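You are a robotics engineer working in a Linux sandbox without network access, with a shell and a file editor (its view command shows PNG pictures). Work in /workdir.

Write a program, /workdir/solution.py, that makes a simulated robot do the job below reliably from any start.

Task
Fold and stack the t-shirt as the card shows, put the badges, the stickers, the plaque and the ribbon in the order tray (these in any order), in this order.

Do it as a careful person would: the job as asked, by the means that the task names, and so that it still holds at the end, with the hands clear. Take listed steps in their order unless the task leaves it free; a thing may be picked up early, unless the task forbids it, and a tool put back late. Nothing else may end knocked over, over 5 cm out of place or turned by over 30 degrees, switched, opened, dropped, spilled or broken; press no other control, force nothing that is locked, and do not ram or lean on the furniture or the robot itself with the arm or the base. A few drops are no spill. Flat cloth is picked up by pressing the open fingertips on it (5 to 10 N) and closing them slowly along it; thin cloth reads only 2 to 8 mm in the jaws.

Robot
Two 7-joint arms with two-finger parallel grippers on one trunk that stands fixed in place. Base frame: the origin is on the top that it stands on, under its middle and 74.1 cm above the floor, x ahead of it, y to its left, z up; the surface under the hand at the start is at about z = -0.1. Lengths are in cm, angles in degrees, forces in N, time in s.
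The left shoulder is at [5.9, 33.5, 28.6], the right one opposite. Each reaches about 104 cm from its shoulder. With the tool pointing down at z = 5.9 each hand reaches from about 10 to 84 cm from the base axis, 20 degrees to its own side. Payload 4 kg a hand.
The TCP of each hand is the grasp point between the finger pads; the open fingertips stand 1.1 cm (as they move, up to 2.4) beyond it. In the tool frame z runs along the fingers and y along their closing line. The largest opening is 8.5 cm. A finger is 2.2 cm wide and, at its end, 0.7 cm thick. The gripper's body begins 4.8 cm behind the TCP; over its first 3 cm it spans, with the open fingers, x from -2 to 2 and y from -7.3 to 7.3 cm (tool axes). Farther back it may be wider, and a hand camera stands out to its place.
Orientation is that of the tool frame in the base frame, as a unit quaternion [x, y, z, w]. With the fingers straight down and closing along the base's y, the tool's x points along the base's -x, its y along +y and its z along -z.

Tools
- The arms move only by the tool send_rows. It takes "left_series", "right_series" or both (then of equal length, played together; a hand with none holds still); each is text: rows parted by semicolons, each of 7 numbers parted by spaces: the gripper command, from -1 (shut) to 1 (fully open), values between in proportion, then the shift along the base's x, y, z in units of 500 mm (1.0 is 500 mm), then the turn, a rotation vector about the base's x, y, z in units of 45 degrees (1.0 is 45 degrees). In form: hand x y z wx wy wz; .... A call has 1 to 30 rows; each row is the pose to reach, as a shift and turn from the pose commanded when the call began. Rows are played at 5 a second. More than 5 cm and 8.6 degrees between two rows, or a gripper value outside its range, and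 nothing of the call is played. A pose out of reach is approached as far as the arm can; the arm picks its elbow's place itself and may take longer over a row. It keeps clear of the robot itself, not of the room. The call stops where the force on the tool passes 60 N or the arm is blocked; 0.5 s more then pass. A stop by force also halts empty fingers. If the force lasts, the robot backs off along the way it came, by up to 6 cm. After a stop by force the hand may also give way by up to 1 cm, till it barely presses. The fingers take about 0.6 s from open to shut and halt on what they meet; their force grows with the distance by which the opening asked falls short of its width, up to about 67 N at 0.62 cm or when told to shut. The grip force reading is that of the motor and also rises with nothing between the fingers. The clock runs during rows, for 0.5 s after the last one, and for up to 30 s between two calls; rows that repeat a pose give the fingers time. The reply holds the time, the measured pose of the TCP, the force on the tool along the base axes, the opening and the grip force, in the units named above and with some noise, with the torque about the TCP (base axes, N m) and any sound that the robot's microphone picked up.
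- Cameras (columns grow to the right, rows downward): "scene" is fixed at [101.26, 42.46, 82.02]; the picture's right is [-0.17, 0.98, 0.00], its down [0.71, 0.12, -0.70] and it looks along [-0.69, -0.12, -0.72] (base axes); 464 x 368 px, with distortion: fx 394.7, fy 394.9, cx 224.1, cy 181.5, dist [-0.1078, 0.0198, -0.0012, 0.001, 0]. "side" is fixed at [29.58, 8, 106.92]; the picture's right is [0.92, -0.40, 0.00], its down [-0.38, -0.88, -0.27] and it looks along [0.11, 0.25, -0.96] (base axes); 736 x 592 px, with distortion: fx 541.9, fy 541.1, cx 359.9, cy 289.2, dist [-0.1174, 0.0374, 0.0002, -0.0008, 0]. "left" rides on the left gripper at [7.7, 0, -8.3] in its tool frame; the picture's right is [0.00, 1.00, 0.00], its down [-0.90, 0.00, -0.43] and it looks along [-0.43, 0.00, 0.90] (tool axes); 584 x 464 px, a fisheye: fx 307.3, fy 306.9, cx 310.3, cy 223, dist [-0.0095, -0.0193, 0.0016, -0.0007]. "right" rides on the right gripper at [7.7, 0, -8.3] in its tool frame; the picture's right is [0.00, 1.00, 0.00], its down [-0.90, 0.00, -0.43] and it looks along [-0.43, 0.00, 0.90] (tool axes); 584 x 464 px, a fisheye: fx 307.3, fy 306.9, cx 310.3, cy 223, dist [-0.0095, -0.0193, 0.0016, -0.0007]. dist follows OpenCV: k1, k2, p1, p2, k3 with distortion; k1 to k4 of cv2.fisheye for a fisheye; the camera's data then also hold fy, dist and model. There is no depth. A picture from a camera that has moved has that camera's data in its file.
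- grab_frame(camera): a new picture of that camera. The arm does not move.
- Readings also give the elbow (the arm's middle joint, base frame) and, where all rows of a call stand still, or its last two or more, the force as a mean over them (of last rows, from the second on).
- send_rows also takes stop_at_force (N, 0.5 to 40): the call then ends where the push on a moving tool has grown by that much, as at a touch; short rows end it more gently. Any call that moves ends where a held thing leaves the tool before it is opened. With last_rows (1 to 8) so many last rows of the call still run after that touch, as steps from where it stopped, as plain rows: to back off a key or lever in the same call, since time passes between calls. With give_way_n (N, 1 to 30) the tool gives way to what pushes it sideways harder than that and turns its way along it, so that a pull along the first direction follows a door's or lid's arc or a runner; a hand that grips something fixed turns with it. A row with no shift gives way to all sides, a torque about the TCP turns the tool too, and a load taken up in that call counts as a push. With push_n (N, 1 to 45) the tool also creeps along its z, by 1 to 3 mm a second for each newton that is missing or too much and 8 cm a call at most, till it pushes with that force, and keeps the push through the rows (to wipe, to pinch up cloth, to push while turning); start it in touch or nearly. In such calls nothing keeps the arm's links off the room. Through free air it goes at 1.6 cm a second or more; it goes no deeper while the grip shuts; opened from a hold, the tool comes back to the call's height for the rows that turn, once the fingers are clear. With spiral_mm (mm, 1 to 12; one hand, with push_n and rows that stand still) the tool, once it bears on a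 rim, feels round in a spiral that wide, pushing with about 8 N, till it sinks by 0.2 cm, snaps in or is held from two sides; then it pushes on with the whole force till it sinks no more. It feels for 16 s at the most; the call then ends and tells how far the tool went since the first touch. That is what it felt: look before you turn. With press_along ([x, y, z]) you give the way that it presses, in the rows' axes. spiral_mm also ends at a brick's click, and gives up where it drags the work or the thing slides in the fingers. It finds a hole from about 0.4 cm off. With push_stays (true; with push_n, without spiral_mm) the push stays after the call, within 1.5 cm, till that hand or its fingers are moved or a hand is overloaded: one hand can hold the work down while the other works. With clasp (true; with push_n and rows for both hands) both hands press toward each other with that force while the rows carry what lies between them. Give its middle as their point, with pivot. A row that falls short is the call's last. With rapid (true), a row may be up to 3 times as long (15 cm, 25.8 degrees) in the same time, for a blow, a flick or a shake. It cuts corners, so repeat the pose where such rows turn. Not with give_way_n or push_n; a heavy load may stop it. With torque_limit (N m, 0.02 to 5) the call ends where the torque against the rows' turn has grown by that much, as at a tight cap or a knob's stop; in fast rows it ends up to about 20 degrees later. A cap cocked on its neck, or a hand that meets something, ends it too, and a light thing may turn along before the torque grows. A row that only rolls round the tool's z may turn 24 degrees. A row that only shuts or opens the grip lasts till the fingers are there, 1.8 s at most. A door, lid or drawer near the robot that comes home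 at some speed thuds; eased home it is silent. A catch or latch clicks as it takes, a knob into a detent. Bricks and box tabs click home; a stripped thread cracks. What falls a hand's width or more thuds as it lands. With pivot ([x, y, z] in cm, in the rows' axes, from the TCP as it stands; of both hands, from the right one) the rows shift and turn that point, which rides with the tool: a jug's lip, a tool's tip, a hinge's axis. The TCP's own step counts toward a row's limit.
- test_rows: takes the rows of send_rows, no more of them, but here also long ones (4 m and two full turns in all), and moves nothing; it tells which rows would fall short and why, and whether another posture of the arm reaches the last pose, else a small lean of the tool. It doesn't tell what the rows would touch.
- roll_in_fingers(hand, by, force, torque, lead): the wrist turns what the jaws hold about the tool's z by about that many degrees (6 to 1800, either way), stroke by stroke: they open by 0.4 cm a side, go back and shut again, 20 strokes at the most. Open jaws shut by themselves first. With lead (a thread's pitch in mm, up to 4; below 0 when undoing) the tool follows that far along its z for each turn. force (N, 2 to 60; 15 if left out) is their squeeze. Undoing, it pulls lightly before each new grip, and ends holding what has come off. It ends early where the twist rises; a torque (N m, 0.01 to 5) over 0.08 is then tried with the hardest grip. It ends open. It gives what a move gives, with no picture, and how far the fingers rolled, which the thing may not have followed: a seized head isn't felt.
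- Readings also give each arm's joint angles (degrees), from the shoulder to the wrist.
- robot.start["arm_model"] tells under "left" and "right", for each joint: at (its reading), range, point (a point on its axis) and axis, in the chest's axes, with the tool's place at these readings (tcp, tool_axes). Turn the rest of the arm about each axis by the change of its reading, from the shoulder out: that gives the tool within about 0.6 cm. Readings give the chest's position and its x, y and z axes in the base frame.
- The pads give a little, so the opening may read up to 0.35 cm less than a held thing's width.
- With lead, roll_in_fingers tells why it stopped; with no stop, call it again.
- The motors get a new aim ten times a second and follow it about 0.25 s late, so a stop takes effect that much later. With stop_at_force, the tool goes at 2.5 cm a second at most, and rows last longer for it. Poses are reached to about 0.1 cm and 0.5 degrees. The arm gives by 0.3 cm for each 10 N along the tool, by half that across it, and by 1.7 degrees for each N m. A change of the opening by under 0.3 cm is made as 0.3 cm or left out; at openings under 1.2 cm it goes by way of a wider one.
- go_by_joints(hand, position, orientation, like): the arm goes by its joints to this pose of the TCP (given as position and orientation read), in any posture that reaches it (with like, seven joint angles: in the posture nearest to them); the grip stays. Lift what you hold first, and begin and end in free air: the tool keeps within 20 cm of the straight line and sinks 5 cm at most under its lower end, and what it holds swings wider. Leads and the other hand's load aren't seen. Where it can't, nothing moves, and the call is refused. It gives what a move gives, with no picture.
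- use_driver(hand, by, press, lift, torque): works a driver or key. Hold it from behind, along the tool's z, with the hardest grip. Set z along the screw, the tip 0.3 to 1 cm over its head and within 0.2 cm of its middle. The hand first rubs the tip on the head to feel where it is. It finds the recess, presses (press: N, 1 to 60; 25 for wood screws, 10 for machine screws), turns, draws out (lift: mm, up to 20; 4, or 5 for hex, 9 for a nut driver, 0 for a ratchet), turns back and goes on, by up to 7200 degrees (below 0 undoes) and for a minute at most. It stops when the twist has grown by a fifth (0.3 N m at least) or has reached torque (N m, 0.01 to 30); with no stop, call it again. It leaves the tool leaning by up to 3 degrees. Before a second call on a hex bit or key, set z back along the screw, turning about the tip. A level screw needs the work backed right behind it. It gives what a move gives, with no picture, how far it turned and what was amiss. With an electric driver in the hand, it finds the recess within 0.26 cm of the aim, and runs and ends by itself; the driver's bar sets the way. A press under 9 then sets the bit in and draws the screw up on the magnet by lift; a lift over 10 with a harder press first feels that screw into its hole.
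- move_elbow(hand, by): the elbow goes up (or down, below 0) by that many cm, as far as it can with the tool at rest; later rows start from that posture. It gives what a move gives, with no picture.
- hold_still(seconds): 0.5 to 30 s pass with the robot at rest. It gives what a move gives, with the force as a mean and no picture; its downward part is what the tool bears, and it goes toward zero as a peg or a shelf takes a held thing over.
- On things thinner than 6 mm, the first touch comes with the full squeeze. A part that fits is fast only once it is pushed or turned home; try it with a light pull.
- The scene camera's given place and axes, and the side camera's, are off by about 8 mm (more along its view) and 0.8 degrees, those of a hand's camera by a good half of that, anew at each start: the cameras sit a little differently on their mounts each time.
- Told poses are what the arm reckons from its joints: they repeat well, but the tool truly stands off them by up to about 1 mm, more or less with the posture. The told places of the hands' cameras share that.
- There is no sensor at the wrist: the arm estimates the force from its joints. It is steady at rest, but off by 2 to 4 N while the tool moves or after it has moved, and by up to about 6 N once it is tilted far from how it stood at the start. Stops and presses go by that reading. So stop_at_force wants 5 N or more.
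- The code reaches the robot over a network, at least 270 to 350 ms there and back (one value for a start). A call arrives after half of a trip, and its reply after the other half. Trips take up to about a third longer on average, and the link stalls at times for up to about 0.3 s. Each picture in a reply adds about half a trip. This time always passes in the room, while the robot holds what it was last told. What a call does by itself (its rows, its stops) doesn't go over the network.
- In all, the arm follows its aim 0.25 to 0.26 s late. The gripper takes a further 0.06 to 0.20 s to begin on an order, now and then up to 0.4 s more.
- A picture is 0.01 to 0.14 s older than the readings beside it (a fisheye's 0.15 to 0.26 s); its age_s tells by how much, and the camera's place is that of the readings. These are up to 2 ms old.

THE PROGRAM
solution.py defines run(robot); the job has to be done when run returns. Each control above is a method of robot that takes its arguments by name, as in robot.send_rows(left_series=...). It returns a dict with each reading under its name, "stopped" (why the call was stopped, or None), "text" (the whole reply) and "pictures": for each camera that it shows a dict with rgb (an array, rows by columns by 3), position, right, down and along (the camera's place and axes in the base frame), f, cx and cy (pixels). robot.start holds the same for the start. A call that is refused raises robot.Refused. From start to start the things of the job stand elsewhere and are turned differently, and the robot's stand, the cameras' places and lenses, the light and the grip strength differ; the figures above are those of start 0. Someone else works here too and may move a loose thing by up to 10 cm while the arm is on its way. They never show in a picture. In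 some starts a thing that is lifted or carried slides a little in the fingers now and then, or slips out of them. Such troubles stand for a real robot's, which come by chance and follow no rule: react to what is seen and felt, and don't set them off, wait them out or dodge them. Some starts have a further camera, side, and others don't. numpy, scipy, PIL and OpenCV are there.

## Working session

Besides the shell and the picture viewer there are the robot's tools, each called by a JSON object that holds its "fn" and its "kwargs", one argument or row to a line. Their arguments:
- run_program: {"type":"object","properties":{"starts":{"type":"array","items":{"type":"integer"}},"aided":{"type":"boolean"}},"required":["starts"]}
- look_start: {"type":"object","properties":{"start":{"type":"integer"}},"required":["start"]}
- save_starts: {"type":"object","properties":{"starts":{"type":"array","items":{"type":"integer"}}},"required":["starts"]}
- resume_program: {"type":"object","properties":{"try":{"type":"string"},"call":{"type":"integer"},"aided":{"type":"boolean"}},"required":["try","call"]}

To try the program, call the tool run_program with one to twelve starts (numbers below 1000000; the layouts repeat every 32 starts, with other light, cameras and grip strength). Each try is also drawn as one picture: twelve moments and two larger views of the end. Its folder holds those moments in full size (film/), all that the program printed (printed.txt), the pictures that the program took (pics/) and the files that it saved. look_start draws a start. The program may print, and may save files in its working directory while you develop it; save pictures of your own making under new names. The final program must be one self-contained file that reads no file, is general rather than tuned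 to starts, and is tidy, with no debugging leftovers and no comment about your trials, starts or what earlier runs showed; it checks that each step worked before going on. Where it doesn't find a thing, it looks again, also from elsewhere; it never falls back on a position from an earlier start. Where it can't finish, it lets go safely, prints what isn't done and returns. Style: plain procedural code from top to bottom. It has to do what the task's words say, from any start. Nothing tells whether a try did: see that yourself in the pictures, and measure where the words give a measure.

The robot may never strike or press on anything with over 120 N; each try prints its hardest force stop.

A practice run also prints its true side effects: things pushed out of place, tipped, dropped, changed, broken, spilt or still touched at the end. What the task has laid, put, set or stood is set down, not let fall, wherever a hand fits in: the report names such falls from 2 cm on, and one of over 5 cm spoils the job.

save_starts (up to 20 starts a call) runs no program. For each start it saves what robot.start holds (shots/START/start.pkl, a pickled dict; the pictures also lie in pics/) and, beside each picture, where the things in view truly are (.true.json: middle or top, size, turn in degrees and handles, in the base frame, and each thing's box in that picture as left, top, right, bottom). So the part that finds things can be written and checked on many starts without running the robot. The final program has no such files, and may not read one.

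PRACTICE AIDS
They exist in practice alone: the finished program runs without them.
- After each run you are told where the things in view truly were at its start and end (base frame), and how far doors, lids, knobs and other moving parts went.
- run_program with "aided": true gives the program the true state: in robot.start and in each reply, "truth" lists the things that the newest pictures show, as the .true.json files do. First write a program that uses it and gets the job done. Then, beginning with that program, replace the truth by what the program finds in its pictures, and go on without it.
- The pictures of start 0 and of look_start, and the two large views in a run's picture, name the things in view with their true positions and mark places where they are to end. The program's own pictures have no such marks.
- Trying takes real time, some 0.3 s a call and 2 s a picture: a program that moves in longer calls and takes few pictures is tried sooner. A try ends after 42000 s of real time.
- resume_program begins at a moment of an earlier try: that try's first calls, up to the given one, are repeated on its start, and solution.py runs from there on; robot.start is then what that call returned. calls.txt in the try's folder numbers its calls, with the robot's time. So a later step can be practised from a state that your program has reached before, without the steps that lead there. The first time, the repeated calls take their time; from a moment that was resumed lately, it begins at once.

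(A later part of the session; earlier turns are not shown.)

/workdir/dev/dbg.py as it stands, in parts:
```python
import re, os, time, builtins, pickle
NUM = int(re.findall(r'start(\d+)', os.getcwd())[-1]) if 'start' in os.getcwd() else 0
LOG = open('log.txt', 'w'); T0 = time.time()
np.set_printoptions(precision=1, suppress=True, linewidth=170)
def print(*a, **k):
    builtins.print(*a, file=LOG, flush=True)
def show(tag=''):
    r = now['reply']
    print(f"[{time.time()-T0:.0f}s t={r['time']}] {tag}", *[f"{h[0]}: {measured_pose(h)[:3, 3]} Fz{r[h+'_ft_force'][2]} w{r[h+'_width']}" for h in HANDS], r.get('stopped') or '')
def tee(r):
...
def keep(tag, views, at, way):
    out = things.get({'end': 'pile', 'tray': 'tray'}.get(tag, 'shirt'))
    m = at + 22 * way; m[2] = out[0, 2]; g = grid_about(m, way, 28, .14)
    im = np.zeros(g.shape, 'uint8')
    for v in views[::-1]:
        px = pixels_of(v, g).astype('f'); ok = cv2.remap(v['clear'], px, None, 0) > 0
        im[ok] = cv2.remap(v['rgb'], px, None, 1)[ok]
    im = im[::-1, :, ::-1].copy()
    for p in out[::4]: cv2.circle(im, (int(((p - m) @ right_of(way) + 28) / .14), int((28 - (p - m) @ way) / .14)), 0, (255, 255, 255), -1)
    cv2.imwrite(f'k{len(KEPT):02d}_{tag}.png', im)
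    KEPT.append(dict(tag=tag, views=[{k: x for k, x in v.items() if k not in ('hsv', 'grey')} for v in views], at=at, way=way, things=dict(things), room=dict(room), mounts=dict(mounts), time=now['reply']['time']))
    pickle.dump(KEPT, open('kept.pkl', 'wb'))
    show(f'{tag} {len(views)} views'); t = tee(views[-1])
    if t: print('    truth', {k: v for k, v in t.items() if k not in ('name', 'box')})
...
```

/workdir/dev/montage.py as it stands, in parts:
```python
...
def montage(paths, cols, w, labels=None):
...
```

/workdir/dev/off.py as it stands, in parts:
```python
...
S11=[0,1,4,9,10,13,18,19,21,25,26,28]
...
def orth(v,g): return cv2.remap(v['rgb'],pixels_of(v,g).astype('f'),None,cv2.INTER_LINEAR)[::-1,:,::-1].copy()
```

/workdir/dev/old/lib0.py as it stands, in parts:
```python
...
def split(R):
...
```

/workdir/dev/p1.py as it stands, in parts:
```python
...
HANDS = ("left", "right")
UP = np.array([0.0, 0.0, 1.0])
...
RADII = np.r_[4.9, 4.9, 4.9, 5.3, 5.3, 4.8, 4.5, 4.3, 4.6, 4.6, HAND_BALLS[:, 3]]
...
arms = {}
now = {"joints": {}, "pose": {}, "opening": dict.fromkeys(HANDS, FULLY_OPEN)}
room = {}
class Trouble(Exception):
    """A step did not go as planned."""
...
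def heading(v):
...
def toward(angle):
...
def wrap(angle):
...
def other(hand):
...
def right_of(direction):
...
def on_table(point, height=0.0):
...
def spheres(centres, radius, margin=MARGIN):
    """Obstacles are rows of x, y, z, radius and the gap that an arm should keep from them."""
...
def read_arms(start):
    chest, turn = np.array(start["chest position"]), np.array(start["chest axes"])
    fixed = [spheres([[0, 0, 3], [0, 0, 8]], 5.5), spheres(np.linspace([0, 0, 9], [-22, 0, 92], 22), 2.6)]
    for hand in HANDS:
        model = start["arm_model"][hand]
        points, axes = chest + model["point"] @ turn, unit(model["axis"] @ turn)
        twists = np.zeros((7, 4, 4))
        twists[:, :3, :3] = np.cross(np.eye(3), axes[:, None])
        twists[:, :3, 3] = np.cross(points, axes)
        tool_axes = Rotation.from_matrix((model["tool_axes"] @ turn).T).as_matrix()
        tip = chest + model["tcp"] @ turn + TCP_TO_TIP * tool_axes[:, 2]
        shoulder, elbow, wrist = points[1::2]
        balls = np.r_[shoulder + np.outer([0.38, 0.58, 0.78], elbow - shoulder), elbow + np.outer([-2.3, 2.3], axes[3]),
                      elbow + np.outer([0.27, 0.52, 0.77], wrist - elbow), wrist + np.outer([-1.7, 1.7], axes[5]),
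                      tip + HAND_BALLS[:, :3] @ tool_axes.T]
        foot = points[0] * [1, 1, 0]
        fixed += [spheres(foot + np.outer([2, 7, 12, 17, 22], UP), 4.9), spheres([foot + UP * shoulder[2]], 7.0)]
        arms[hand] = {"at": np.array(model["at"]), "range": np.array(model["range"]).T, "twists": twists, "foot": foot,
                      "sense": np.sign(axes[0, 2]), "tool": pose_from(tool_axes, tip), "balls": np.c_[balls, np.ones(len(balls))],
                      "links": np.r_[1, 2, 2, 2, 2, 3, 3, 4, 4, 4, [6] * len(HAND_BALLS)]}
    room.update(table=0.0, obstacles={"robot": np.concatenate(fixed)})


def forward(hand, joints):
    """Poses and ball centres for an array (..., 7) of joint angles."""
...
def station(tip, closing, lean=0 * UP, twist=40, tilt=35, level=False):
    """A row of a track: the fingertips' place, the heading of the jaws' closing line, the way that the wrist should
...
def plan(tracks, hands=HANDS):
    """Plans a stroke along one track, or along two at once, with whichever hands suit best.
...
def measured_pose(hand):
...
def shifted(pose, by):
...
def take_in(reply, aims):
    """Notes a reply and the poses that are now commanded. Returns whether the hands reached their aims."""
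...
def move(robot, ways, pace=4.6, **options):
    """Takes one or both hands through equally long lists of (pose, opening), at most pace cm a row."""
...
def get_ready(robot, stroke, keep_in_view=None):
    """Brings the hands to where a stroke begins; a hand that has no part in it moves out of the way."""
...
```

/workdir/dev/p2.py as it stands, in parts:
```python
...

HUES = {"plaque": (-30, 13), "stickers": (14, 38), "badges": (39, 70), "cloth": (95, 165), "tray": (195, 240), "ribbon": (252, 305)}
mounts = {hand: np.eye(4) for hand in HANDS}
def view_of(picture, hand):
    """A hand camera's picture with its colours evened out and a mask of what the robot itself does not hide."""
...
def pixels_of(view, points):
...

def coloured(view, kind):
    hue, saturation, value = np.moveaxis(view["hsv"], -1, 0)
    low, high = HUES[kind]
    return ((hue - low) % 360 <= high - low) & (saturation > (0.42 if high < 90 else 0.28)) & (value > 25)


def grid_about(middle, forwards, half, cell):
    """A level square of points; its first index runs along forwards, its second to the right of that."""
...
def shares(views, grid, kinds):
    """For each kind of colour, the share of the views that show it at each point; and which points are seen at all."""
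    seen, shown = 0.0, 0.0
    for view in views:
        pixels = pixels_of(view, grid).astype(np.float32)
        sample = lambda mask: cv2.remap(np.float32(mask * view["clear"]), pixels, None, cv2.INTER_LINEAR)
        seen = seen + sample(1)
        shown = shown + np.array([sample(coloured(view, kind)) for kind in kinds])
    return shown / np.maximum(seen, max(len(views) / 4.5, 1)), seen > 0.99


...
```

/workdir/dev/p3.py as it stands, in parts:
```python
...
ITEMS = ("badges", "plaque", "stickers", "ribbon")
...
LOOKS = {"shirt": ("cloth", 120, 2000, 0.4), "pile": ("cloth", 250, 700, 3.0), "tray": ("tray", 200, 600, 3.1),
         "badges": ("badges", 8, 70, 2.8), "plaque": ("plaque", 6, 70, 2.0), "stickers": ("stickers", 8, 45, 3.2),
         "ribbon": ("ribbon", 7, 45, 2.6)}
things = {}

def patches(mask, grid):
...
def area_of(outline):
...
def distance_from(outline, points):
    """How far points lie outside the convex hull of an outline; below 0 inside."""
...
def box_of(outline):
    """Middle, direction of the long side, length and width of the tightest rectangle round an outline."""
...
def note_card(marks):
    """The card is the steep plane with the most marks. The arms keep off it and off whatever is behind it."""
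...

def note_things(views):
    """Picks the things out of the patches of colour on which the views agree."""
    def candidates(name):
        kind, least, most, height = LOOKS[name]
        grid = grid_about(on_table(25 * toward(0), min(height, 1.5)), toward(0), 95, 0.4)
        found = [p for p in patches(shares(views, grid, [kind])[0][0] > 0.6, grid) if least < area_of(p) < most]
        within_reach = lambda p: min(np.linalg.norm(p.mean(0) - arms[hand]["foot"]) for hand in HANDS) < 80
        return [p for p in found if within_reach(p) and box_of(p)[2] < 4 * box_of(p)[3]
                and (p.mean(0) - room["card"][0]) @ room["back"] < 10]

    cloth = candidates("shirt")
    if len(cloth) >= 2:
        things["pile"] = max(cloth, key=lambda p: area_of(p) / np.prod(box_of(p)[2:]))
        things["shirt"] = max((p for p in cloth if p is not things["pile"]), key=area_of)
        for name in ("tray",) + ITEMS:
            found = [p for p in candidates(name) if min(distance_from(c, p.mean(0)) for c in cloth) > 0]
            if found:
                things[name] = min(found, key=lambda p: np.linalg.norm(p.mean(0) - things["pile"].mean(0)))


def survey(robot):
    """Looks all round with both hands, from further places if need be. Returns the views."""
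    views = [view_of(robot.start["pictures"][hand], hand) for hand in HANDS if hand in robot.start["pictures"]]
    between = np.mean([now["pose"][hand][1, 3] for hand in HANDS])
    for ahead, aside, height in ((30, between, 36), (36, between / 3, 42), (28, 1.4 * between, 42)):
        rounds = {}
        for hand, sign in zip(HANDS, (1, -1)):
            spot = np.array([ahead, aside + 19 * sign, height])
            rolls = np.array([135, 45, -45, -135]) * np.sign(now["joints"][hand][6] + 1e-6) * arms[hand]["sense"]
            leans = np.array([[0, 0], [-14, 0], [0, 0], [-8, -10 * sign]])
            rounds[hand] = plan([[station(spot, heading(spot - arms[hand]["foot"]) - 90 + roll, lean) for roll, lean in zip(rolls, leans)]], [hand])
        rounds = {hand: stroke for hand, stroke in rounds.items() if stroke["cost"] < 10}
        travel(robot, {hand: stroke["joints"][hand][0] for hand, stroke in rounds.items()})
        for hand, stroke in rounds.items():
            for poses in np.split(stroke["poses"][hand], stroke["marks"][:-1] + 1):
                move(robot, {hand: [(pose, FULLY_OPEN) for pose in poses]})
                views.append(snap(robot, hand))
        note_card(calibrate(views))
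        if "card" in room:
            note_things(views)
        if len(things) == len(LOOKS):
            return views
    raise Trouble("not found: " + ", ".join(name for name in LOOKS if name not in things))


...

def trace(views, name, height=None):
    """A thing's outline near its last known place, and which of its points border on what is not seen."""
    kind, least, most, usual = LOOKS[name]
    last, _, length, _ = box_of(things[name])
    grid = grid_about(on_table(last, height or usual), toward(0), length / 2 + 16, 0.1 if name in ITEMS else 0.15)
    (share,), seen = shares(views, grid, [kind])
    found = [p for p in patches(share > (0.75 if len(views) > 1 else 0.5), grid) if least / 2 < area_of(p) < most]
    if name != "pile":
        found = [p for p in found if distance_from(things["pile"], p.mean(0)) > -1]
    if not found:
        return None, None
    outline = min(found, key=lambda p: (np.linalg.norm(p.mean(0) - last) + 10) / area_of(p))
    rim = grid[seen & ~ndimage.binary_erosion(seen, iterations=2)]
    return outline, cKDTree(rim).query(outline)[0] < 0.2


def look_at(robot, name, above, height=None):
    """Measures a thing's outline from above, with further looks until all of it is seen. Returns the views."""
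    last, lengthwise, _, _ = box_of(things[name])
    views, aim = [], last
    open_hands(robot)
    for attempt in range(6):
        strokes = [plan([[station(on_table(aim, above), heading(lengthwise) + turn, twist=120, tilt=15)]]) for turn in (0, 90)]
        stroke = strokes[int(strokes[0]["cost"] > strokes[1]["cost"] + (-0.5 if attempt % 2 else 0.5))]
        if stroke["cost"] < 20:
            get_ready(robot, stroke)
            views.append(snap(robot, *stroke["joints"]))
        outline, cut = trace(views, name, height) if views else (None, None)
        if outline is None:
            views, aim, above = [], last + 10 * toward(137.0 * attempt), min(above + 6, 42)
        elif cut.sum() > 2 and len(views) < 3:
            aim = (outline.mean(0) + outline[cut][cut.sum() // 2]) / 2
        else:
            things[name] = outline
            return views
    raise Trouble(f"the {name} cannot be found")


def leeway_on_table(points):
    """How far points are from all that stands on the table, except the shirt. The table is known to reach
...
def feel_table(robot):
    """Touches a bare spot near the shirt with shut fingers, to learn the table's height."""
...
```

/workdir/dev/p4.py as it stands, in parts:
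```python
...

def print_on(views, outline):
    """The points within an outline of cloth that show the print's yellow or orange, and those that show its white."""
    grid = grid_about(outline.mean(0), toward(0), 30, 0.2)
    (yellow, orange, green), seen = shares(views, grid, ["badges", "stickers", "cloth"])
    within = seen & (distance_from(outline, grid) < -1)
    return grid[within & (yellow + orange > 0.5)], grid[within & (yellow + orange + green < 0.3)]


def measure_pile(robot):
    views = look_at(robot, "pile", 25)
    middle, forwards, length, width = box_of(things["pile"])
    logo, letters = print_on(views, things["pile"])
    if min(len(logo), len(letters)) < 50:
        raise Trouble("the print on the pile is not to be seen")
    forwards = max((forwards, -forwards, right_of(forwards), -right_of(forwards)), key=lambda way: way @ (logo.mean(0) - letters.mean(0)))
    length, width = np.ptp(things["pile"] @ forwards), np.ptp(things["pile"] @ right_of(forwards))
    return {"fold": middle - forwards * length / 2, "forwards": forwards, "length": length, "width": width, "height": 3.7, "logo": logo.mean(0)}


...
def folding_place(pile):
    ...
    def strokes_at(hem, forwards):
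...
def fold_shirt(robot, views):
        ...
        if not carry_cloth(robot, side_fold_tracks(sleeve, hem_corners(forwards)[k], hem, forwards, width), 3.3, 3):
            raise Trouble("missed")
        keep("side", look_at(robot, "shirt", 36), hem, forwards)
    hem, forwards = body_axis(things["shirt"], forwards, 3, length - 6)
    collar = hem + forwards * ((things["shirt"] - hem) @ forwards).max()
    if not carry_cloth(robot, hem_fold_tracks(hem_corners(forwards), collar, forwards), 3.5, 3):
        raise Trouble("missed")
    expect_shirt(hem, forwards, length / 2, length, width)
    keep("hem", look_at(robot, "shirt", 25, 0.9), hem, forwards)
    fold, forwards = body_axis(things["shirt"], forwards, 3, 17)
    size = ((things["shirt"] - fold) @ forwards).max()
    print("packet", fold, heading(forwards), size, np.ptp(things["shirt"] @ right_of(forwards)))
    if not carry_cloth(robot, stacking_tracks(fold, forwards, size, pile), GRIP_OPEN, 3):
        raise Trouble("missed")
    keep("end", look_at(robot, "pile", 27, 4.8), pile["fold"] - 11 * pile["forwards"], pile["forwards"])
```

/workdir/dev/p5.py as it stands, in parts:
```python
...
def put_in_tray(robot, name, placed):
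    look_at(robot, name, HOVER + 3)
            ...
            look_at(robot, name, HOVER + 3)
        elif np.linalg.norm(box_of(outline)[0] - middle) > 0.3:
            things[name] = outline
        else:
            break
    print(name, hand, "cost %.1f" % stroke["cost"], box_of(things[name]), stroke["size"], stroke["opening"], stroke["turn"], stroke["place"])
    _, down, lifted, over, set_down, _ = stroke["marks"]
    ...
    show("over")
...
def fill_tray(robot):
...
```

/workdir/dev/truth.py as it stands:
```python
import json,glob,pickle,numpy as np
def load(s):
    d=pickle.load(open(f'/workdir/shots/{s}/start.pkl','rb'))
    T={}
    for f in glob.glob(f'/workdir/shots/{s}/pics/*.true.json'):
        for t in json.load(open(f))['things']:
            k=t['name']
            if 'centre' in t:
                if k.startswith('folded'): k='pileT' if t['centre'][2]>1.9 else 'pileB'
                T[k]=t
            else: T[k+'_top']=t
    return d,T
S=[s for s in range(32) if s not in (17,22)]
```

View /workdir/dev/a.png

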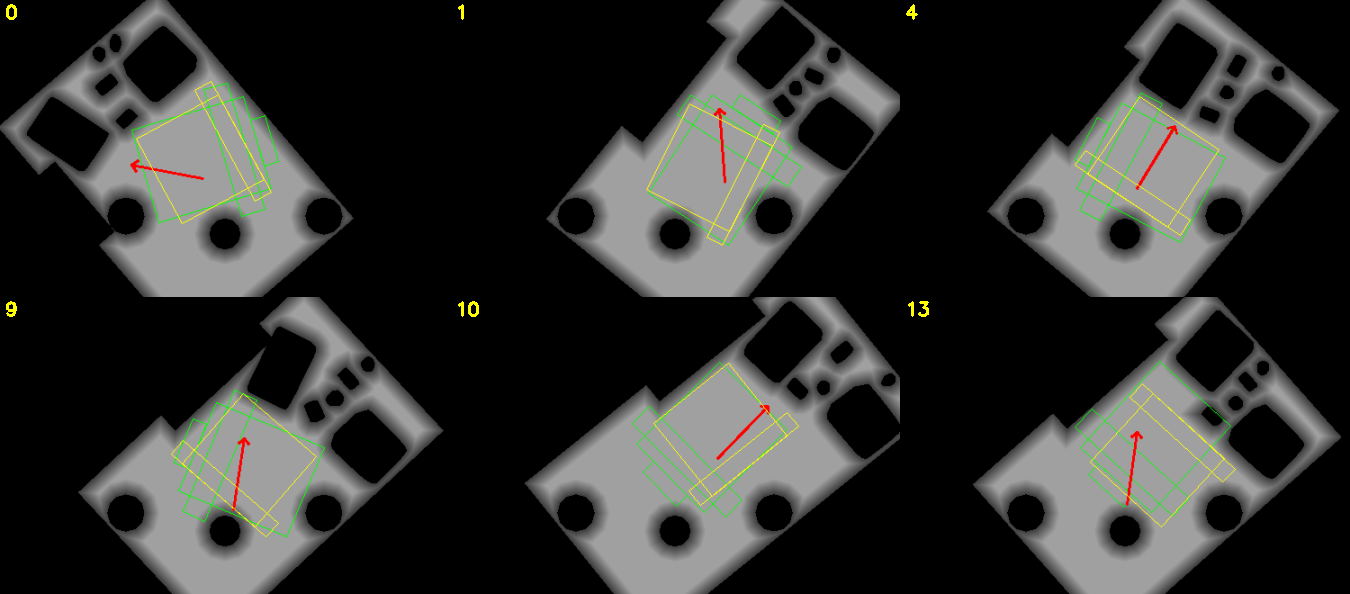

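```bash
cd /workdir/dev; cat >> off.py <<'EOF'
def scene(s,C={}):
    global look_at
    if not C: C.update(pickle.load(open('/tmp/C.pkl','rb')))
    V,T,P,M,z=C[s]; d=load(s)[0]; room.clear(); read_arms(d); now['pose']={}; take_in(d,{}); mounts.update(M); things.clear()
    note_card(P); note_things(V['survey']); room['table']=z
    def look_at(robot,name,above,height=None):
        vs=V.get('pile',V['survey']); things[name]=trace(vs,name)[0]; return vs
    things['shirt']=trace(V['survey'],'shirt')[0]
    return V,T,measure_pile(None)
EOF
cat > t11.py <<'EOF'
exec(open('off.py').read())
def best_place(rectangles, strokes_at):
    cells = grid_about(on_table(35 * toward(0)), toward(0), 80, 1)
    leeway = leeway_on_table(cells)
    middles = cells[leeway > 12]
    shape = np.concatenate([np.mgrid[a:b:12j, -half:half:13j].reshape(2, -1).T for a, b, half in rectangles])
    for a in np.arange(0,360,15):
        forwards=toward(heading(room["back"]) + a)
        hems = middles - 22 * forwards
        covered = hems[:, None] + shape @ [forwards, right_of(forwards)] - cells[0, 0]
        least = ndimage.map_coordinates(leeway, [covered[..., 0], -covered[..., 1]], order=1, cval=-9).min(1)
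        costs = 0.5 * np.maximum(4.5 - least, 0) ** 2 + np.linalg.norm(middles - 40 * toward(0), axis=1) / 30
        k=costs.argmin()
        if least[k]>0: print('  ',a,middles[k,:2],'%.1f'%least[k],np.array([plan(t)['cost'] for t in strokes_at(hems[k],forwards)]).round().astype(int))
for s in map(int,sys.argv[1:]):
    V,T,pile=scene(s); print(s,heading(room['back']).round()); folding_place(pile)
EOF
export OMP_NUM_THREADS=1 OPENBLAS_NUM_THREADS=1; (python3 t11.py 1 4 > /tmp/o1 2>&1 &  python3 t11.py 13 28 > /tmp/o2 2>&1; wait); paste /tmp/o1 /tmp/o2
```

```text
1 51.0	13 41.0
   0 [ 26.5 -13.5] 0.1 [ 3  3  6  7 11]	   0 [26.5 -9.5] 2.9 [ 2  8  2  1 15]
   60 [ 23.5 -16.5] 0.0 [16  2  0  8  3]	   15 [23.5 -7.5] 2.9 [ 4  4  6  3 10]
   75 [ 23.5 -17.5] 1.1 [15  3  0  3  5]	   30 [22.5 -4.5] 1.9 [4 1 2 6 4]
   255 [ 28.5 -15.5] 1.2 [ 1 16 12  2  7]	   90 [25.5 -6.5] 0.5 [29  1  1  2  3]
   270 [ 24.5 -16.5] 2.3 [1 2 8 1 7]	   150 [ 24.5 -11.5] 0.3 [40  1  0  2  5]
   285 [ 23.5 -16.5] 0.3 [ 1  2  4  6 17]	   165 [ 25.5 -10.5] 0.2 [25  2  6  1  4]
4 50.0	   210 [20.5 -7.5] 0.0 [6 5 9 1 2]
   15 [21.5 -6.5] 1.3 [4 3 5 5 8]	   225 [21.5 -8.5] 1.0 [11  0  2  0  3]
	   240 [21.5  2.5] 0.6 [ 1 13 11 14  4]
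	   255 [27.5 -5.5] 1.1 [ 3 11 22  3  5]
	   345 [ 27.5 -10.5] 0.4 [ 2 16  6 25 24]
	28 42.0
```

```bash
cd /workdir/dev; cat > t12.py <<'EOF'
exec(open('off.py').read())
ims=[];L=[1,4,9,13,28,0]
for s in L:
    V,T,pile=scene(s); n=room['back']; m=on_table(things['shirt'].mean(0)+right_of(n)*8,.3); g=grid_about(m,n,48,.17)
    st=np.array([np.where(cv2.remap(v['clear'],pixels_of(v,g).astype('f'),None,0)[::-1,:,None]>0,orth(v,g),np.nan) for v in V['survey']])
    im=np.nan_to_num(np.nanmedian(st,0)).astype('uint8'); z=im.max(2)==0; im[z]=orth(V['survey'][4],g)[z]
    cv2.drawContours(im,cv2.findContours(np.uint8(leeway_on_table(g)[::-1]>0),1,1)[0],-1,(0,0,255),1)
    T_=np.array([(16,0),(16,27),(19,25.5),(23,30),(20,36),(15,40),(5,43.5)]); T_=np.r_[T_,T_[::-1]*[-1,1]]
    cv2.polylines(im,[np.int32(np.c_[T_[:,0]+40,70-T_[:,1]]/.17)],1,(255,255,255),1)
    ims.append(im[50:510])
cv2.imwrite('a.png',montage(ims,3,565,L))
EOF
python3 t12.py 2>/dev/null
```

```text
(no output)
```

View /workdir/dev/a.png

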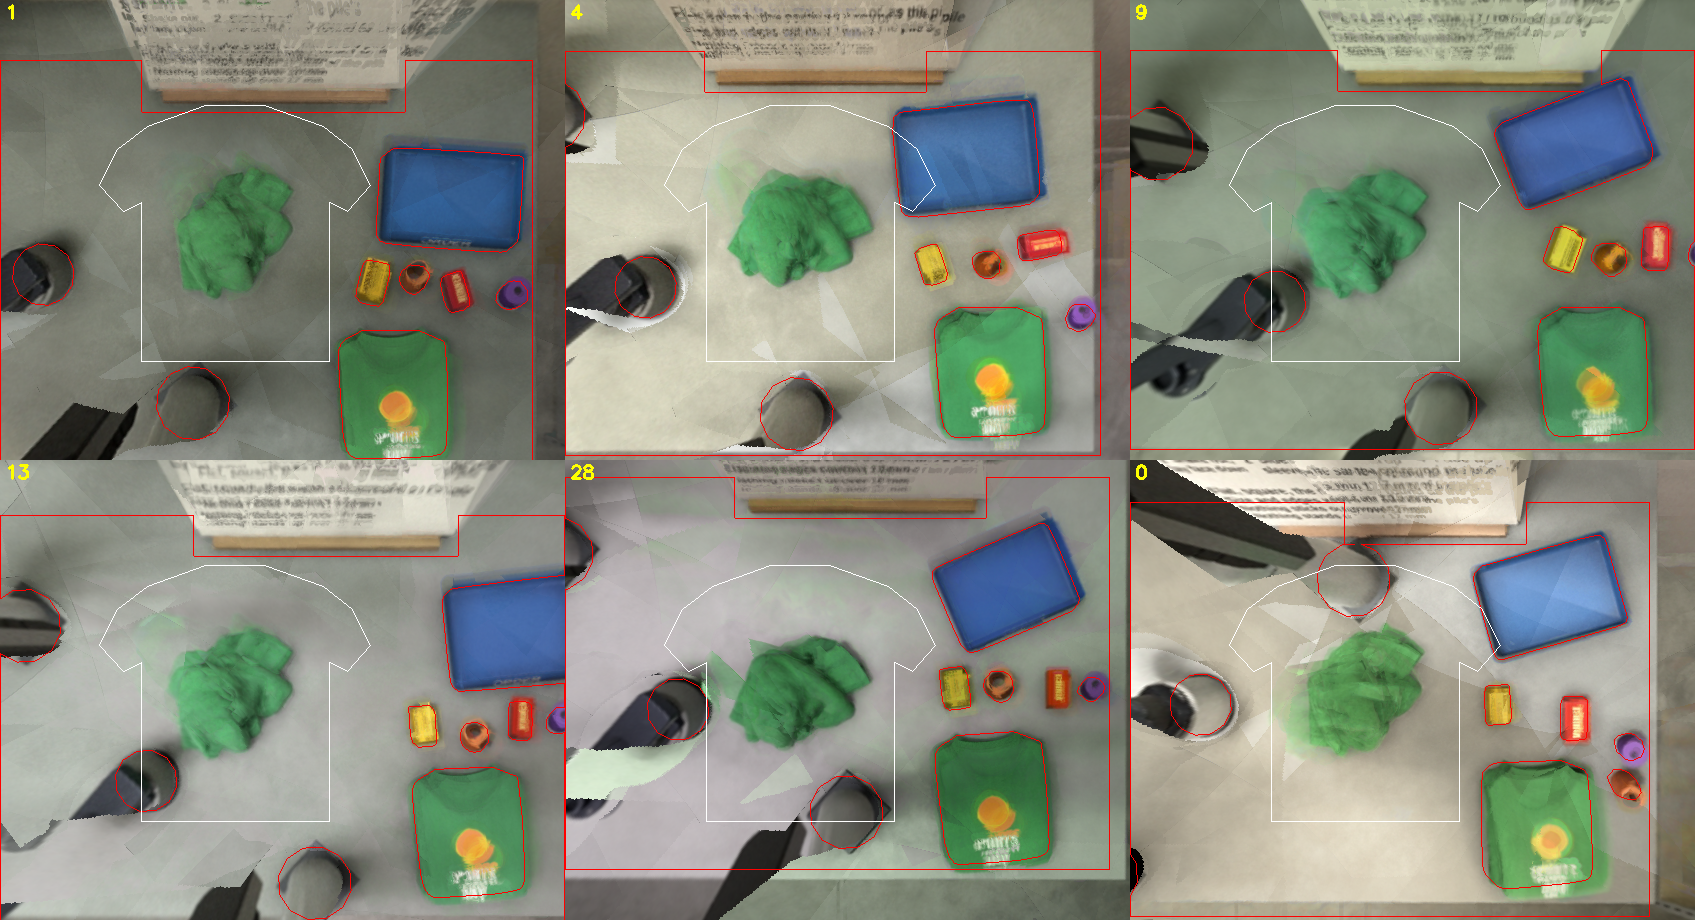

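```bash
cd /workdir/dev; cat > t2.py <<'EOF'
exec(open('off.py').read())
R={}
def add(v,T,s):
    for k in ('badges','stickers','plaque','ribbon','order tray','green t-shirt','table'):
        if k=='table': c=on_table(np.array(T['green t-shirt']['centre'])); P=c+13*toward(np.arange(360.))
        elif k not in T: continue
        else:
            t=T[k]; c=np.array(t['centre'])
            if 'foot_top_z' in t and k!='order tray': c[2]=t['foot_top_z'][1]-.5
            P=grid_about(c,toward(0),*{'order tray':(5,.5),'green t-shirt':(4,.4)}.get(k,(1.6,.16))).reshape(-1,3)
        px=pixels_of(v,P).astype(int)
        if px.min()<1 or px[:,0].max()>580 or px[:,1].max()>460 or not v['clear'][px[:,1],px[:,0]].all(): continue
        x=v['hsv'][px[:,1],px[:,0]].copy(); x[:,0]=(x[:,0]+40)%360-40
        if k!='table': x=x[x[:,1]>np.median(x[:,1])]
        R.setdefault(k,[]).append(np.r_[np.median(x,0),s])
for s in S:
    d,T=load(s); read_arms(d); now['pose']={}; take_in(d,{})
    for h in HANDS: add(view_of(d['pictures'][h],h),T,s)
for s,(V,T,P,M,z) in pickle.load(open('/tmp/C.pkl','rb')).items():
    mounts.update(M)
    for v in sum(V.values(),[]): add(v,T,s)
for k,v in R.items(): print(k,len(v),*np.percentile(np.array(v)*[1,100,1,1],[0,3,50,97,100],axis=0).T[:3])
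for k in ('plaque','stickers','badges'):
    v=np.array(R[k]); print(k,[round(np.median(v[v[:,3]==s,0])) if (v[:,3]==s).any() else '-' for s in S])
EOF
python3 t2.py
```

```text
badges 212 [40.7 42.3 49.4 56.  60.6] [42.1 47.9 70.6 83.8 91.3] [110.4 129.2 185.4 260.5 300.3]
plaque 190 [-17.3  -9.    4.4  16.2 245.9] [13.9 51.  76.2 96.8 98.9] [ 96.1 114.8 170.3 234.7 286.2]
ribbon 183 [258.6 263.1 269.5 274.2 281.3] [44.5 46.5 52.9 58.4 60.8] [ 59.6  99.5 152.3 216.5 224.5]
order tray 81 [213.1 214.  219.4 225.7 226. ] [40.6 48.4 64.2 74.1 74.4] [108.9 117.9 161.6 240.7 277. ]
green t-shirt 157 [122.7 124.8 133.9 146.7 149.4] [42.  42.6 50.  57.6 60.5] [ 46.7  59.3 107.3 150.3 170. ]
stickers 201 [16.7 18.8 25.  33.3 36.5] [54.7 57.5 70.  90.5 94.6] [ 25.   34.6 176.  243.  266.5]
table 80 [ 76.8 104.1 202.6 235.7 238.1] [ 0.7  0.7  1.8  6.  10.4] [111.8 117.7 138.7 189.3 194.7]
plaque [6, -4, 5, 7, -2, 13, 6, 0, 11, -4, 9, 15, -5, 6, -3, 13, 9, 16, -2, 10, 0, -3, 2, -8, 8, 8, 15, 4, 6, 0]
stickers [20, 20, 27, 29, 23, 30, 30, 18, 33, 32, 28, 23, 22, 20, 29, 18, 30, 32, 25, 26, 28, 26, 29, 24, 31, 25, 22, 27, 26, 27]
badges [50, 44, 56, 45, 51, 47, 52, 52, 57, 51, 52, 52, 49, 47, 43, 51, 49, 44, 46, 47, 45, 47, 51, 47, 54, 52, 53, 49, 48, 52]
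```

```bash
cd /workdir/dev; python3 - <<'EOF'
import re
def sub(f,a,b):
    s=open(f).read(); assert a in s,(f,a); open(f,'w').write(s.replace(a,b))
def fn(f,name,new):
    s=open(f).read(); m=re.search(r'^def %s\(.*?(?=^\n\n|\Z)'%name,s,re.S|re.M); open(f,'w').write(s[:m.start()]+new.lstrip('\n')+s[m.end():])
open('ed.py','w').write('''import re
def sub(f,a,b):
    s=open(f).read(); assert a in s,(f,a); open(f,'w').write(s.replace(a,b))
def fn(f,name,new):
    s=open(f).read(); m=re.search(r'^def %s\\(.*?(?=^\\n\\n|\\Z)'%name,s,re.S|re.M); open(f,'w').write(s[:m.start()]+new.lstrip('\\n')+s[m.end()+(0 if new else 2):])
''')
sub('p2.py','''HUES = {"plaque": (-30, 13), "stickers": (14, 38), "badges": (39, 70), "cloth": (95, 165), "tray": (195, 240), "ribbon": (252, 305)}''',
'''# A colour is a hue, how far it may be off, and the least saturation.
GREEN, BLUE, YELLOWISH = (132, 36, 0.26), (219, 22, 0.3), (45, 30, 0.25)''')
fn('p2.py','coloured','''
def coloured(view, colour):
    hue, saturation, value = cv2.split(view["hsv"])
    return (np.abs(wrap(hue - colour[0])) < colour[1]) & (saturation > colour[2]) & (value > 25)
''')
sub('p2.py','kinds):\n    """For each kind of colour','colours):\n    """For each colour')
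sub('p2.py','coloured(view, kind)) for kind in kinds','coloured(view, colour)) for colour in colours')
s=open('p3.py').read(); a=s.index('ITEMS = '); b=s.index('things = {}')
open('p3.py','w').write(s[:a]+'''ITEMS = ("ribbon", "plaque", "stickers", "badges")  # by their hues, from purple through red to yellow
# For each thing: its colour, the least and the most area that it covers, and the height of its outline.
looks = {"shirt": (GREEN, 120, 2000, 0.4), "pile": (GREEN, 250, 900, 3.0), "tray": (BLUE, 200, 600, 3.1)}
'''+s[b:])
fn('p3.py','note_things','''
def note_things(views):
    """Picks the things out of the patches of colour on which the views agree."""
    grid = grid_about(on_table(25 * toward(0), 1.8), toward(0), 95, 0.4)
    within_reach = np.min([np.linalg.norm(grid - arms[hand]["foot"], axis=-1) for hand in HANDS], 0) < 92
    searched = within_reach & ((grid - room["card"][0]) @ room["back"] < 18) & (distance_from(room["card"], grid) > 0)

    def sized(mask, least, most):
        return [p for p in patches(mask & searched, grid) if least < area_of(p) < most and box_of(p)[2] < 3.6 * box_of(p)[3]]

    hues = np.arange(258, 425, 6)
    green, blue, *bright = shares(views, grid, [GREEN, BLUE] + [(hue, 9, 0.4) for hue in hues])[0]
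    cloth, trays = sized(green > 0.6, *looks["shirt"][1:3]), sized(blue > 0.6, *looks["tray"][1:3])
    squareness = lambda p: area_of(p) / np.prod(box_of(p)[2:])
    if len(cloth) < 2 or not trays:
        return
    things["pile"], things["tray"] = max(cloth, key=squareness), max(trays, key=squareness)
    things["shirt"] = max((p for p in cloth if p is not things["pile"]), key=area_of)
    small = [(np.sum(share[distance_from(p, grid) < 0] - 0.5), hue, p) for hue, share in zip(hues, bright) for level in (0.55, 0.8)
             for p in sized(share > level, 7, 45) if box_of(p)[2] < 9]
    chosen = []
    for _, hue, patch in sorted(small, key=lambda entry: -entry[0]):
        if all(distance_from(taken, patch.mean(0)) > 0.5 for taken in cloth + [entry[1] for entry in chosen]):
            chosen.append((hue, patch))
    if len(chosen) >= len(ITEMS):
        for name, (hue, patch) in zip(ITEMS, sorted(chosen[:len(ITEMS)], key=lambda entry: entry[0])):
            things[name], looks[name] = patch, ((hue, 15, 0.3), 9, 60, 2.7)
''')
sub('p3.py','if len(things) == len(LOOKS):','if ITEMS[0] in things:')
sub('p3.py','''raise Trouble("not found: " + ", ".join(name for name in LOOKS if name not in things))''','raise Trouble("not all things of the job are to be seen")')
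sub('p3.py','kind, least, most, usual = LOOKS[name]','colour, least, most, usual = looks[name]')
sub('p3.py','shares(views, grid, [kind])','shares(views, grid, [colour])')
sub('p4.py','''    (yellow, orange, green), seen = shares(views, grid, ["badges", "stickers", "cloth"])''','''    (yellow, green), seen = shares(views, grid, [YELLOWISH, GREEN])''')
sub('p4.py','yellow + orange','yellow')
EOF
cat > t13.py <<'EOF'
exec(open('off.py').read())
for s in S11:
    t0=time.time(); V,T,pile=scene(s)
    print(s,'%.1fs'%(time.time()-t0),*['%d %.1f'%(looks[n][0][0]-360,np.linalg.norm((box_of(things[n])[0]-T[n]['centre'])[:2])) for n in ITEMS],end=' | ')
    for n in ITEMS:
        if n in V:
            o,cut=trace(V[n],n); b=box_of(o); print('%.2f'%np.linalg.norm((b[0]-T[n]['centre'])[:2]),np.array(b[2:])-T[n]['size'][:2],'%.2f'%(area_of(o)/b[2]/b[3]),end='; ')
    print()
EOF
python3 t13.py
```

```text
0 2.3s 6 10.6 18 13.7 36 77.6 48 0.2 | 
1 1.7s -90 0.6 0 0.5 24 0.5 42 0.3 | 0.29 [ 0. -0.] 0.80; 0.38 [-0.1 -0. ] 0.97; 0.14 [0.8 0.5] 0.79; 0.23 [0.8 0.2] 0.97; 
4 1.7s -90 0.1 0 0.2 24 0.2 54 0.1 | 0.14 [-0. -0.] 0.80; 0.45 [-0.2  0.2] 0.97; 0.10 [0.9 0.4] 0.80; 0.26 [0.6 0.2] 0.97; 
9 1.7s -96 0.1 0 0.0 30 0.0 48 0.1 | 0.25 [-0.  -0.1] 0.81; 0.43 [ 0.1 -0. ] 0.97; 0.06 [1.  0.5] 0.79; 0.33 [0.8 0.2] 0.96; 
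10 1.9s -90 0.3 12 0.1 30 0.2 48 0.0 | 0.14 [0.1 0. ] 0.79; 0.43 [-0.1  0.3] 0.96; 0.17 [0.6 0.4] 0.80; 0.21 [0.5 0.2] 0.97; 
13 1.8s -96 0.2 12 0.2 18 0.1 48 0.2 | 0.10 [ 0. -0.] 0.81; 0.25 [-0.1 -0. ] 0.97; 0.18 [0.8 0.5] 0.79; 0.23 [0.6 0.2] 0.97; 
18 1.7s -90 0.1 18 0.2 30 0.1 48 0.1 | 0.08 [ 0.2 -0.1] 0.79; 0.35 [0.1 0.1] 0.97; 0.15 [0.7 0.5] 0.80; 0.12 [0.7 0.2] 0.97; 
19 1.7s -90 0.9 0 0.9 24 0.3 42 0.3 | 0.18 [0.1 0. ] 0.79; 0.38 [0.1 0.1] 0.97; 0.14 [0.8 0.4] 0.80; 0.28 [0.6 0.2] 0.98; 
21 1.8s -90 0.2 0 0.7 30 0.0 42 0.3 | 0.07 [ 0. -0.] 0.81; 0.14 [-0. -0.] 0.98; 0.09 [1.  0.5] 0.79; 0.05 [0.6 0.3] 0.97; 
25 1.6s -96 0.1 -6 0.2 24 0.4 48 0.1 | 0.21 [ 0.2 -0.1] 0.79; 0.32 [0.  0.1] 0.97; 0.05 [1.  0.5] 0.79; 0.25 [0.9 0.3] 0.96; 
26 2.0s 30 17.6 36 93.7 42 40.8 54 0.4 | 
28 1.7s -90 0.3 18 0.3 24 0.2 54 0.1 | 0.16 [0. 0.] 0.79; 0.33 [0.2 0.1] 0.96; 0.11 [0.8 0.4] 0.79; 0.14 [0.7 0.2] 0.97; 
```

```bash
cd /workdir/dev; python3 - <<'EOF'
from ed import *
sub('p3.py','''    small = [(np.sum(share[distance_from(p, grid) < 0] - 0.5), hue, p) for hue, share in zip(hues, bright) for level in (0.55, 0.8)
             for p in sized(share > level, 7, 45) if box_of(p)[2] < 9]
    chosen = []
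''','''    small, chosen = [], []
    for hue, share in zip(hues, bright):
        for patch in sized(share > 0.55, 7, 45) + sized(share > 0.8, 7, 45):
            outside = distance_from(patch, grid)
            if box_of(patch)[2] < 9 and share[outside < 0].max() > 0.85 and share[np.abs(outside - 3) < 1].mean() < 0.22:
                small.append((share[outside < 0].sum(), hue, patch))
''')
sub('p3.py','''    if len(chosen) >= len(ITEMS):
''','''    chosen.sort(key=lambda entry: sum(distance_from(things[name], entry[1].mean(0)) for name in ("pile", "tray")))
    if len(chosen) >= len(ITEMS):
''')
sub('p3.py','''and the height of its outline.
looks = {"shirt": (GREEN, 120, 2000, 0.4), "pile": (GREEN, 250, 900, 3.0), "tray": (BLUE, 200, 600, 3.1)}''','''and the heights between which its sides stand.
looks = {"shirt": (GREEN, 120, 2000, (0.3, 0.7)), "pile": (GREEN, 250, 900, (0.7, 3.1)), "tray": (BLUE, 200, 600, (0.2, 3.1))}''')
sub('p3.py','9, 60, 2.7)','9, 60, (0.2, 2.7))')
sub('p3.py','def trace(views, name, height=None):','def trace(views, name, heights=None):')
sub('p3.py','''    grid = grid_about(on_table(last, height or usual), toward(0), length / 2 + 16, 0.1 if name in ITEMS else 0.15)
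    (share,), seen = shares(views, grid, [colour])
    found = [p for p in patches(share >''','''    grid = grid_about(last, toward(0), length / 2 + 16, 0.1 if name in ITEMS else 0.15)
    ((low,), seen_low), ((high,), seen_high) = (shares(views, grid + UP * height, [colour]) for height in heights or usual)
    share, seen = np.minimum(low, high), seen_low & seen_high
    found = [p for p in patches(share >''')
sub('p3.py','def look_at(robot, name, above, height=None):','def look_at(robot, name, above, heights=None):')
sub('p3.py','trace(views, name, height) if','trace(views, name, heights) if')
sub('p4.py','"shirt", 25, 0.9)','"shirt", 25, (0.4, 1.2))')
sub('p4.py','"pile", 27, 4.8)','"pile", 27, (0.7, 5))')
sub('p4.py','def print_on(views, outline):','def print_on(views, outline, height):')
sub('p4.py','grid_about(outline.mean(0), toward(0), 30, 0.2)','grid_about(on_table(outline.mean(0), height), toward(0), 30, 0.2)')
sub('p4.py','print_on(views, things["pile"])','print_on(views, things["pile"], 3.3)')
sub('dbg.py',"m[2] = out[0, 2];","m[2] = room['table'] + {'end': 4.5, 'tray': 2.5}.get(tag, .5);")
sub('p5.py','''        elif np.linalg.norm(box_of(outline)[0] - middle) > 0.3:
            things[name] = outline
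        else:
            break
''','''            continue
        things[name], shift = outline, box_of(outline)[0] - middle
        if np.linalg.norm(shift) < 0.8:
            break
    else:
        raise Trouble(f"the {name} does not stay in its place")
    poses[:stroke["marks"][2] + 1, :3, 3] += shift
    middle += shift
''')
sub('p5.py','''    print(name, hand,''','''    print(name, hand, shift.round(2).tolist(),''')
EOF
python3 t13.py | cut -c1-170 | sed -n '1,3p;11p'
cat > e9.py <<'EOF'
def gap(h):
    b = forward(h, now['joints'][h])[1]; o = np.r_[room['obstacles']['robot'], spheres(forward(other(h), now['joints'][other(h)])[1], RADII)]
    d = np.linalg.norm(b[:, None] - o[:, :3], axis=-1) - RADII[:, None] - o[:, 3]
    return round(d.min(), 1), [int(k) for k in np.unravel_index(d.argmin(), d.shape)]
def probe(robot, tag, tracks, hands, by):
    st = plan(tracks, hands); get_ready(robot, st); h = hands[0]
    move(robot, {k: [(p[-1], 3)] for k, p in st['poses'].items()})
    p = st['poses'][h][-1]
    try: move(robot, {h: [(shifted(p, np.array(by)), 3)]}, pace=.6, stop_at_force=10)
    except Trouble as e: pass
    r = now['reply']; print('PROBE', tag, gap(h), measured_pose(h)[:3, 3], r['stopped'], r[h + '_ft_force'], r['text'][:200].replace('\n', ' '))
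    take_in(dict(r, stopped='x'), {}) if r['stopped'] else now['pose'].update({h: shifted(p, np.array(by))})
    move(robot, {k: [(q[-1], 3), (q[0], 3)] for k, q in st['poses'].items()})
def run2(robot):
    read_arms(robot.start); take_in(robot.start, {})
    views = survey(robot); show('surveyed')
    feel_table(robot); print('table', room['table'], [t['foot_top_z'] for t in robot.start['truth'] if 'foot_top_z' in t])
    if NUM == 11:
        A = lambda x, y, c, z=2, l=(0, 0): [station(np.array([x, y, k]), c, np.array(l), twist=5, tilt=5) for k in (16, z)]
        probe(robot, 'trunk', [A(17, 0, 0)], ['left'], [-14, 0, 0])
        probe(robot, 'trunk side', [A(17, 3, 90)], ['left'], [-14, -3, 0])
        probe(robot, 'column', [A(20, 22, 50)], ['right'], [-11, 9, 0])
        probe(robot, 'hands', [A(35, 30, 0), A(35, 8, 0)], ['left', 'right'], [0, -16, 0])
    fill_tray(robot)
EOF
./mk.sh p1.py p2.py p3.py p4.py p5.py dbg.py e9.py
```

```text
0 2.4s -90 0.4 6 0.3 18 0.3 48 0.2 | 
1 1.8s -90 0.6 0 0.5 24 0.5 42 0.3 | 0.05 [-0.3 -0.4] 0.81; 0.15 [-0.6 -0.1] 0.98; 0.19 [0.2 0.5] 0.79; 0.06 [0.4 0.2] 0.97; 
4 1.8s -90 0.1 0 0.2 24 0.2 54 0.1 | 0.11 [-0.3 -0.4] 0.81; 0.16 [-0.2 -0.4] 0.97; 0.20 [0.3 0.4] 0.80; 0.16 [0.1 0.2] 0.97; 
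26 2.4s -90 0.5 6 0.5 30 0.2 54 0.4 | 
```

{"fn": "run_program", "kwargs": {
  "starts": [11,28,26,19],
  "aided": true
}}

```text
start 11: the program ran to its end; ended at 56 s after 26 calls; force stops 0; side effects: none; picture: runs/012_start11/film.png
truly, at the start (base frame, cm): green t-shirt middle [29.7, -10.0, 3.2], its own corners (two of the hem, then the upper outer ends) [[22.7, -13.8, 0.1], [28.9, -10.0, 0.1], [38.3, -16.9, 0.1], [21.5, -5.4, 0.1]], the middle of its top edge [38.2, -8.6, 0.5], 20% lying open; badges middle [31.2, -39.1, 1.4], turned 3.0 degrees; order tray top [49.3, -44.0, 0.4], turned -87.0 degrees; stickers middle [35.2, -47.8, 1.5], turned -79.0 degrees; plaque middle [33.4, -57.1, 1.0], turned -25.0 degrees; ribbon middle [23.8, -64.1, 1.3], turned -82.0 degrees; order tray middle [49.3, -44.0, 1.4], turned -87.0 degrees; folded green t-shirt middle [13.1, -50.8, 3.0]; folded green t-shirt middle [13.5, -50.1, 1.0]
truly, at the end (base frame, cm): green t-shirt middle [29.7, -10.0, 3.2], its own corners (two of the hem, then the upper outer ends) [[22.7, -13.8, 0.1], [28.9, -10.0, 0.1], [38.3, -16.9, 0.1], [21.5, -5.4, 0.1]], the middle of its top edge [38.2, -8.6, 0.5], 20% lying open; badges middle [31.2, -39.1, 1.4], turned 3.0 degrees; order tray top [49.3, -44.0, 0.4], turned -87.0 degrees; stickers middle [35.2, -47.8, 1.5], turned -79.0 degrees; plaque middle [33.4, -57.1, 1.0], turned -25.0 degrees; ribbon middle [23.8, -64.1, 1.3], turned -82.0 degrees; folded green t-shirt middle [13.1, -50.8, 3.0]; folded green t-shirt middle [13.5, -50.1, 1.0]; order tray middle [49.3, -44.0, 1.4], turned -87.0 degrees

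start 28: the program ran to its end; ended at 134 s after 60 calls; force stops 0; side effects: none; picture: runs/012_start28/film.png
truly, at the start (base frame, cm): green t-shirt middle [15.8, -13.0, 2.3], its own corners (two of the hem, then the upper outer ends) [[9.0, -17.0, -0.7], [15.0, -13.0, -0.7], [24.7, -19.5, -0.8], [7.4, -8.6, -0.8]], the middle of its top edge [24.3, -11.2, -0.4], 21% lying open; badges middle [34.0, -32.7, 0.6], turned 49.0 degrees; order tray top [52.4, -27.7, -0.5], turned -25.0 degrees; stickers middle [39.3, -38.0, 0.7], turned -56.0 degrees; plaque middle [45.2, -45.8, 0.2], turned 42.0 degrees; ribbon middle [49.3, -50.1, 0.4], turned -44.0 degrees; folded green t-shirt middle [24.4, -50.1, 2.1]; folded green t-shirt middle [24.4, -49.3, 0.1]; order tray middle [52.4, -27.7, 0.5], turned -25.0 degrees
truly, at the end (base frame, cm): green t-shirt middle [15.8, -13.0, 2.3], its own corners (two of the hem, then the upper outer ends) [[9.0, -17.0, -0.7], [15.0, -13.0, -0.7], [24.7, -19.5, -0.8], [7.4, -8.6, -0.8]], the middle of its top edge [24.3, -11.2, -0.4], 21% lying open; badges middle [34.0, -32.7, 0.6], turned 49.0 degrees; order tray top [52.4, -27.7, -0.5], turned -25.0 degrees; stickers middle [39.3, -38.0, 0.7], turned -56.0 degrees; plaque middle [52.2, -48.4, 0.2], turned 42.0 degrees; ribbon middle [57.6, -33.4, 0.8], turned -36.0 degrees; order tray middle [52.4, -27.7, 0.5], turned -25.0 degrees; folded green t-shirt middle [24.4, -49.3, 0.1]; folded green t-shirt middle [24.4, -50.1, 2.1]

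start 26: the program ran to its end; ended at 156 s after 70 calls; force stops 0; side effects: none; picture: runs/012_start26/film.png
truly, at the start (base frame, cm): green t-shirt middle [24.1, 11.9, 2.5], its own corners (two of the hem, then the upper outer ends) [[28.8, 5.5, -0.6], [24.1, 11.2, -0.6], [29.6, 21.5, -0.6], [20.6, 3.1, -0.6]], the middle of its top edge [21.4, 20.2, -0.2], 20% lying open; badges middle [39.6, 33.4, 0.8], turned 136.0 degrees; order tray top [33.4, 53.3, -0.3], turned 25.0 degrees; stickers middle [42.5, 39.6, 0.9], turned 59.0 degrees; plaque middle [50.0, 45.6, 0.3], turned 140.0 degrees; ribbon middle [54.1, 52.8, 0.6], turned 60.0 degrees; order tray middle [33.4, 53.3, 0.7], turned 25.0 degrees; folded green t-shirt middle [59.1, 30.0, 2.3]; folded green t-shirt middle [58.3, 29.9, 0.3]
truly, at the end (base frame, cm): green t-shirt middle [24.1, 11.9, 2.5], its own corners (two of the hem, then the upper outer ends) [[28.8, 5.5, -0.6], [24.1, 11.2, -0.6], [29.6, 21.5, -0.6], [20.6, 3.1, -0.6]], the middle of its top edge [21.4, 20.2, -0.2], 20% lying open; badges middle [39.6, 33.4, 0.8], turned 136.0 degrees; order tray top [33.4, 53.3, -0.3], turned 25.0 degrees; stickers middle [42.5, 39.6, 0.9], turned 59.0 degrees; plaque middle [37.9, 58.4, 0.7], turned 109.0 degrees; ribbon middle [41.9, 53.8, 1.0], turned 11.0 degrees; folded green t-shirt middle [59.1, 30.0, 2.3]; order tray middle [33.4, 53.3, 0.7], turned 25.0 degrees; folded green t-shirt middle [58.3, 29.9, 0.3]

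start 19: the program ran to its end; ended at 208 s after 93 calls; force stops 0; side effects: none; picture: runs/012_start19/film.png
truly, at the start (base frame, cm): green t-shirt middle [38.0, -21.8, 2.4], its own corners (two of the hem, then the upper outer ends) [[32.9, -27.9, -0.6], [37.2, -22.0, -0.6], [48.6, -24.9, -0.7], [28.6, -20.5, -0.7]], the middle of its top edge [45.4, -17.2, -0.3], 21% lying open; badges middle [49.9, -41.2, 0.6], turned 39.0 degrees; order tray top [70.9, -35.2, -0.4], turned -75.0 degrees; stickers middle [54.5, -49.3, 0.8], turned -33.0 degrees; plaque middle [62.6, -54.4, 0.3], turned 25.0 degrees; ribbon middle [57.3, -71.5, 0.4], turned -105.0 degrees; folded green t-shirt middle [44.2, -62.7, 2.2]; folded green t-shirt middle [44.1, -61.8, 0.2]
truly, at the end (base frame, cm): green t-shirt middle [38.0, -21.8, 2.4], its own corners (two of the hem, then the upper outer ends) [[32.9, -27.9, -0.6], [37.2, -22.0, -0.6], [48.6, -24.9, -0.7], [28.6, -20.5, -0.7]], the middle of its top edge [45.4, -17.2, -0.3], 21% lying open; badges middle [72.5, -32.1, 1.0], turned 15.0 degrees; order tray top [71.0, -35.2, -0.4], turned -75.0 degrees; stickers middle [68.9, -37.8, 1.2], turned -111.0 degrees; plaque middle [75.0, -38.2, 0.7], turned 15.0 degrees; ribbon middle [70.3, -43.1, 0.8], turned -30.0 degrees; order tray middle [71.0, -35.2, 0.7], turned -75.0 degrees; folded green t-shirt middle [44.2, -62.7, 2.2]
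```

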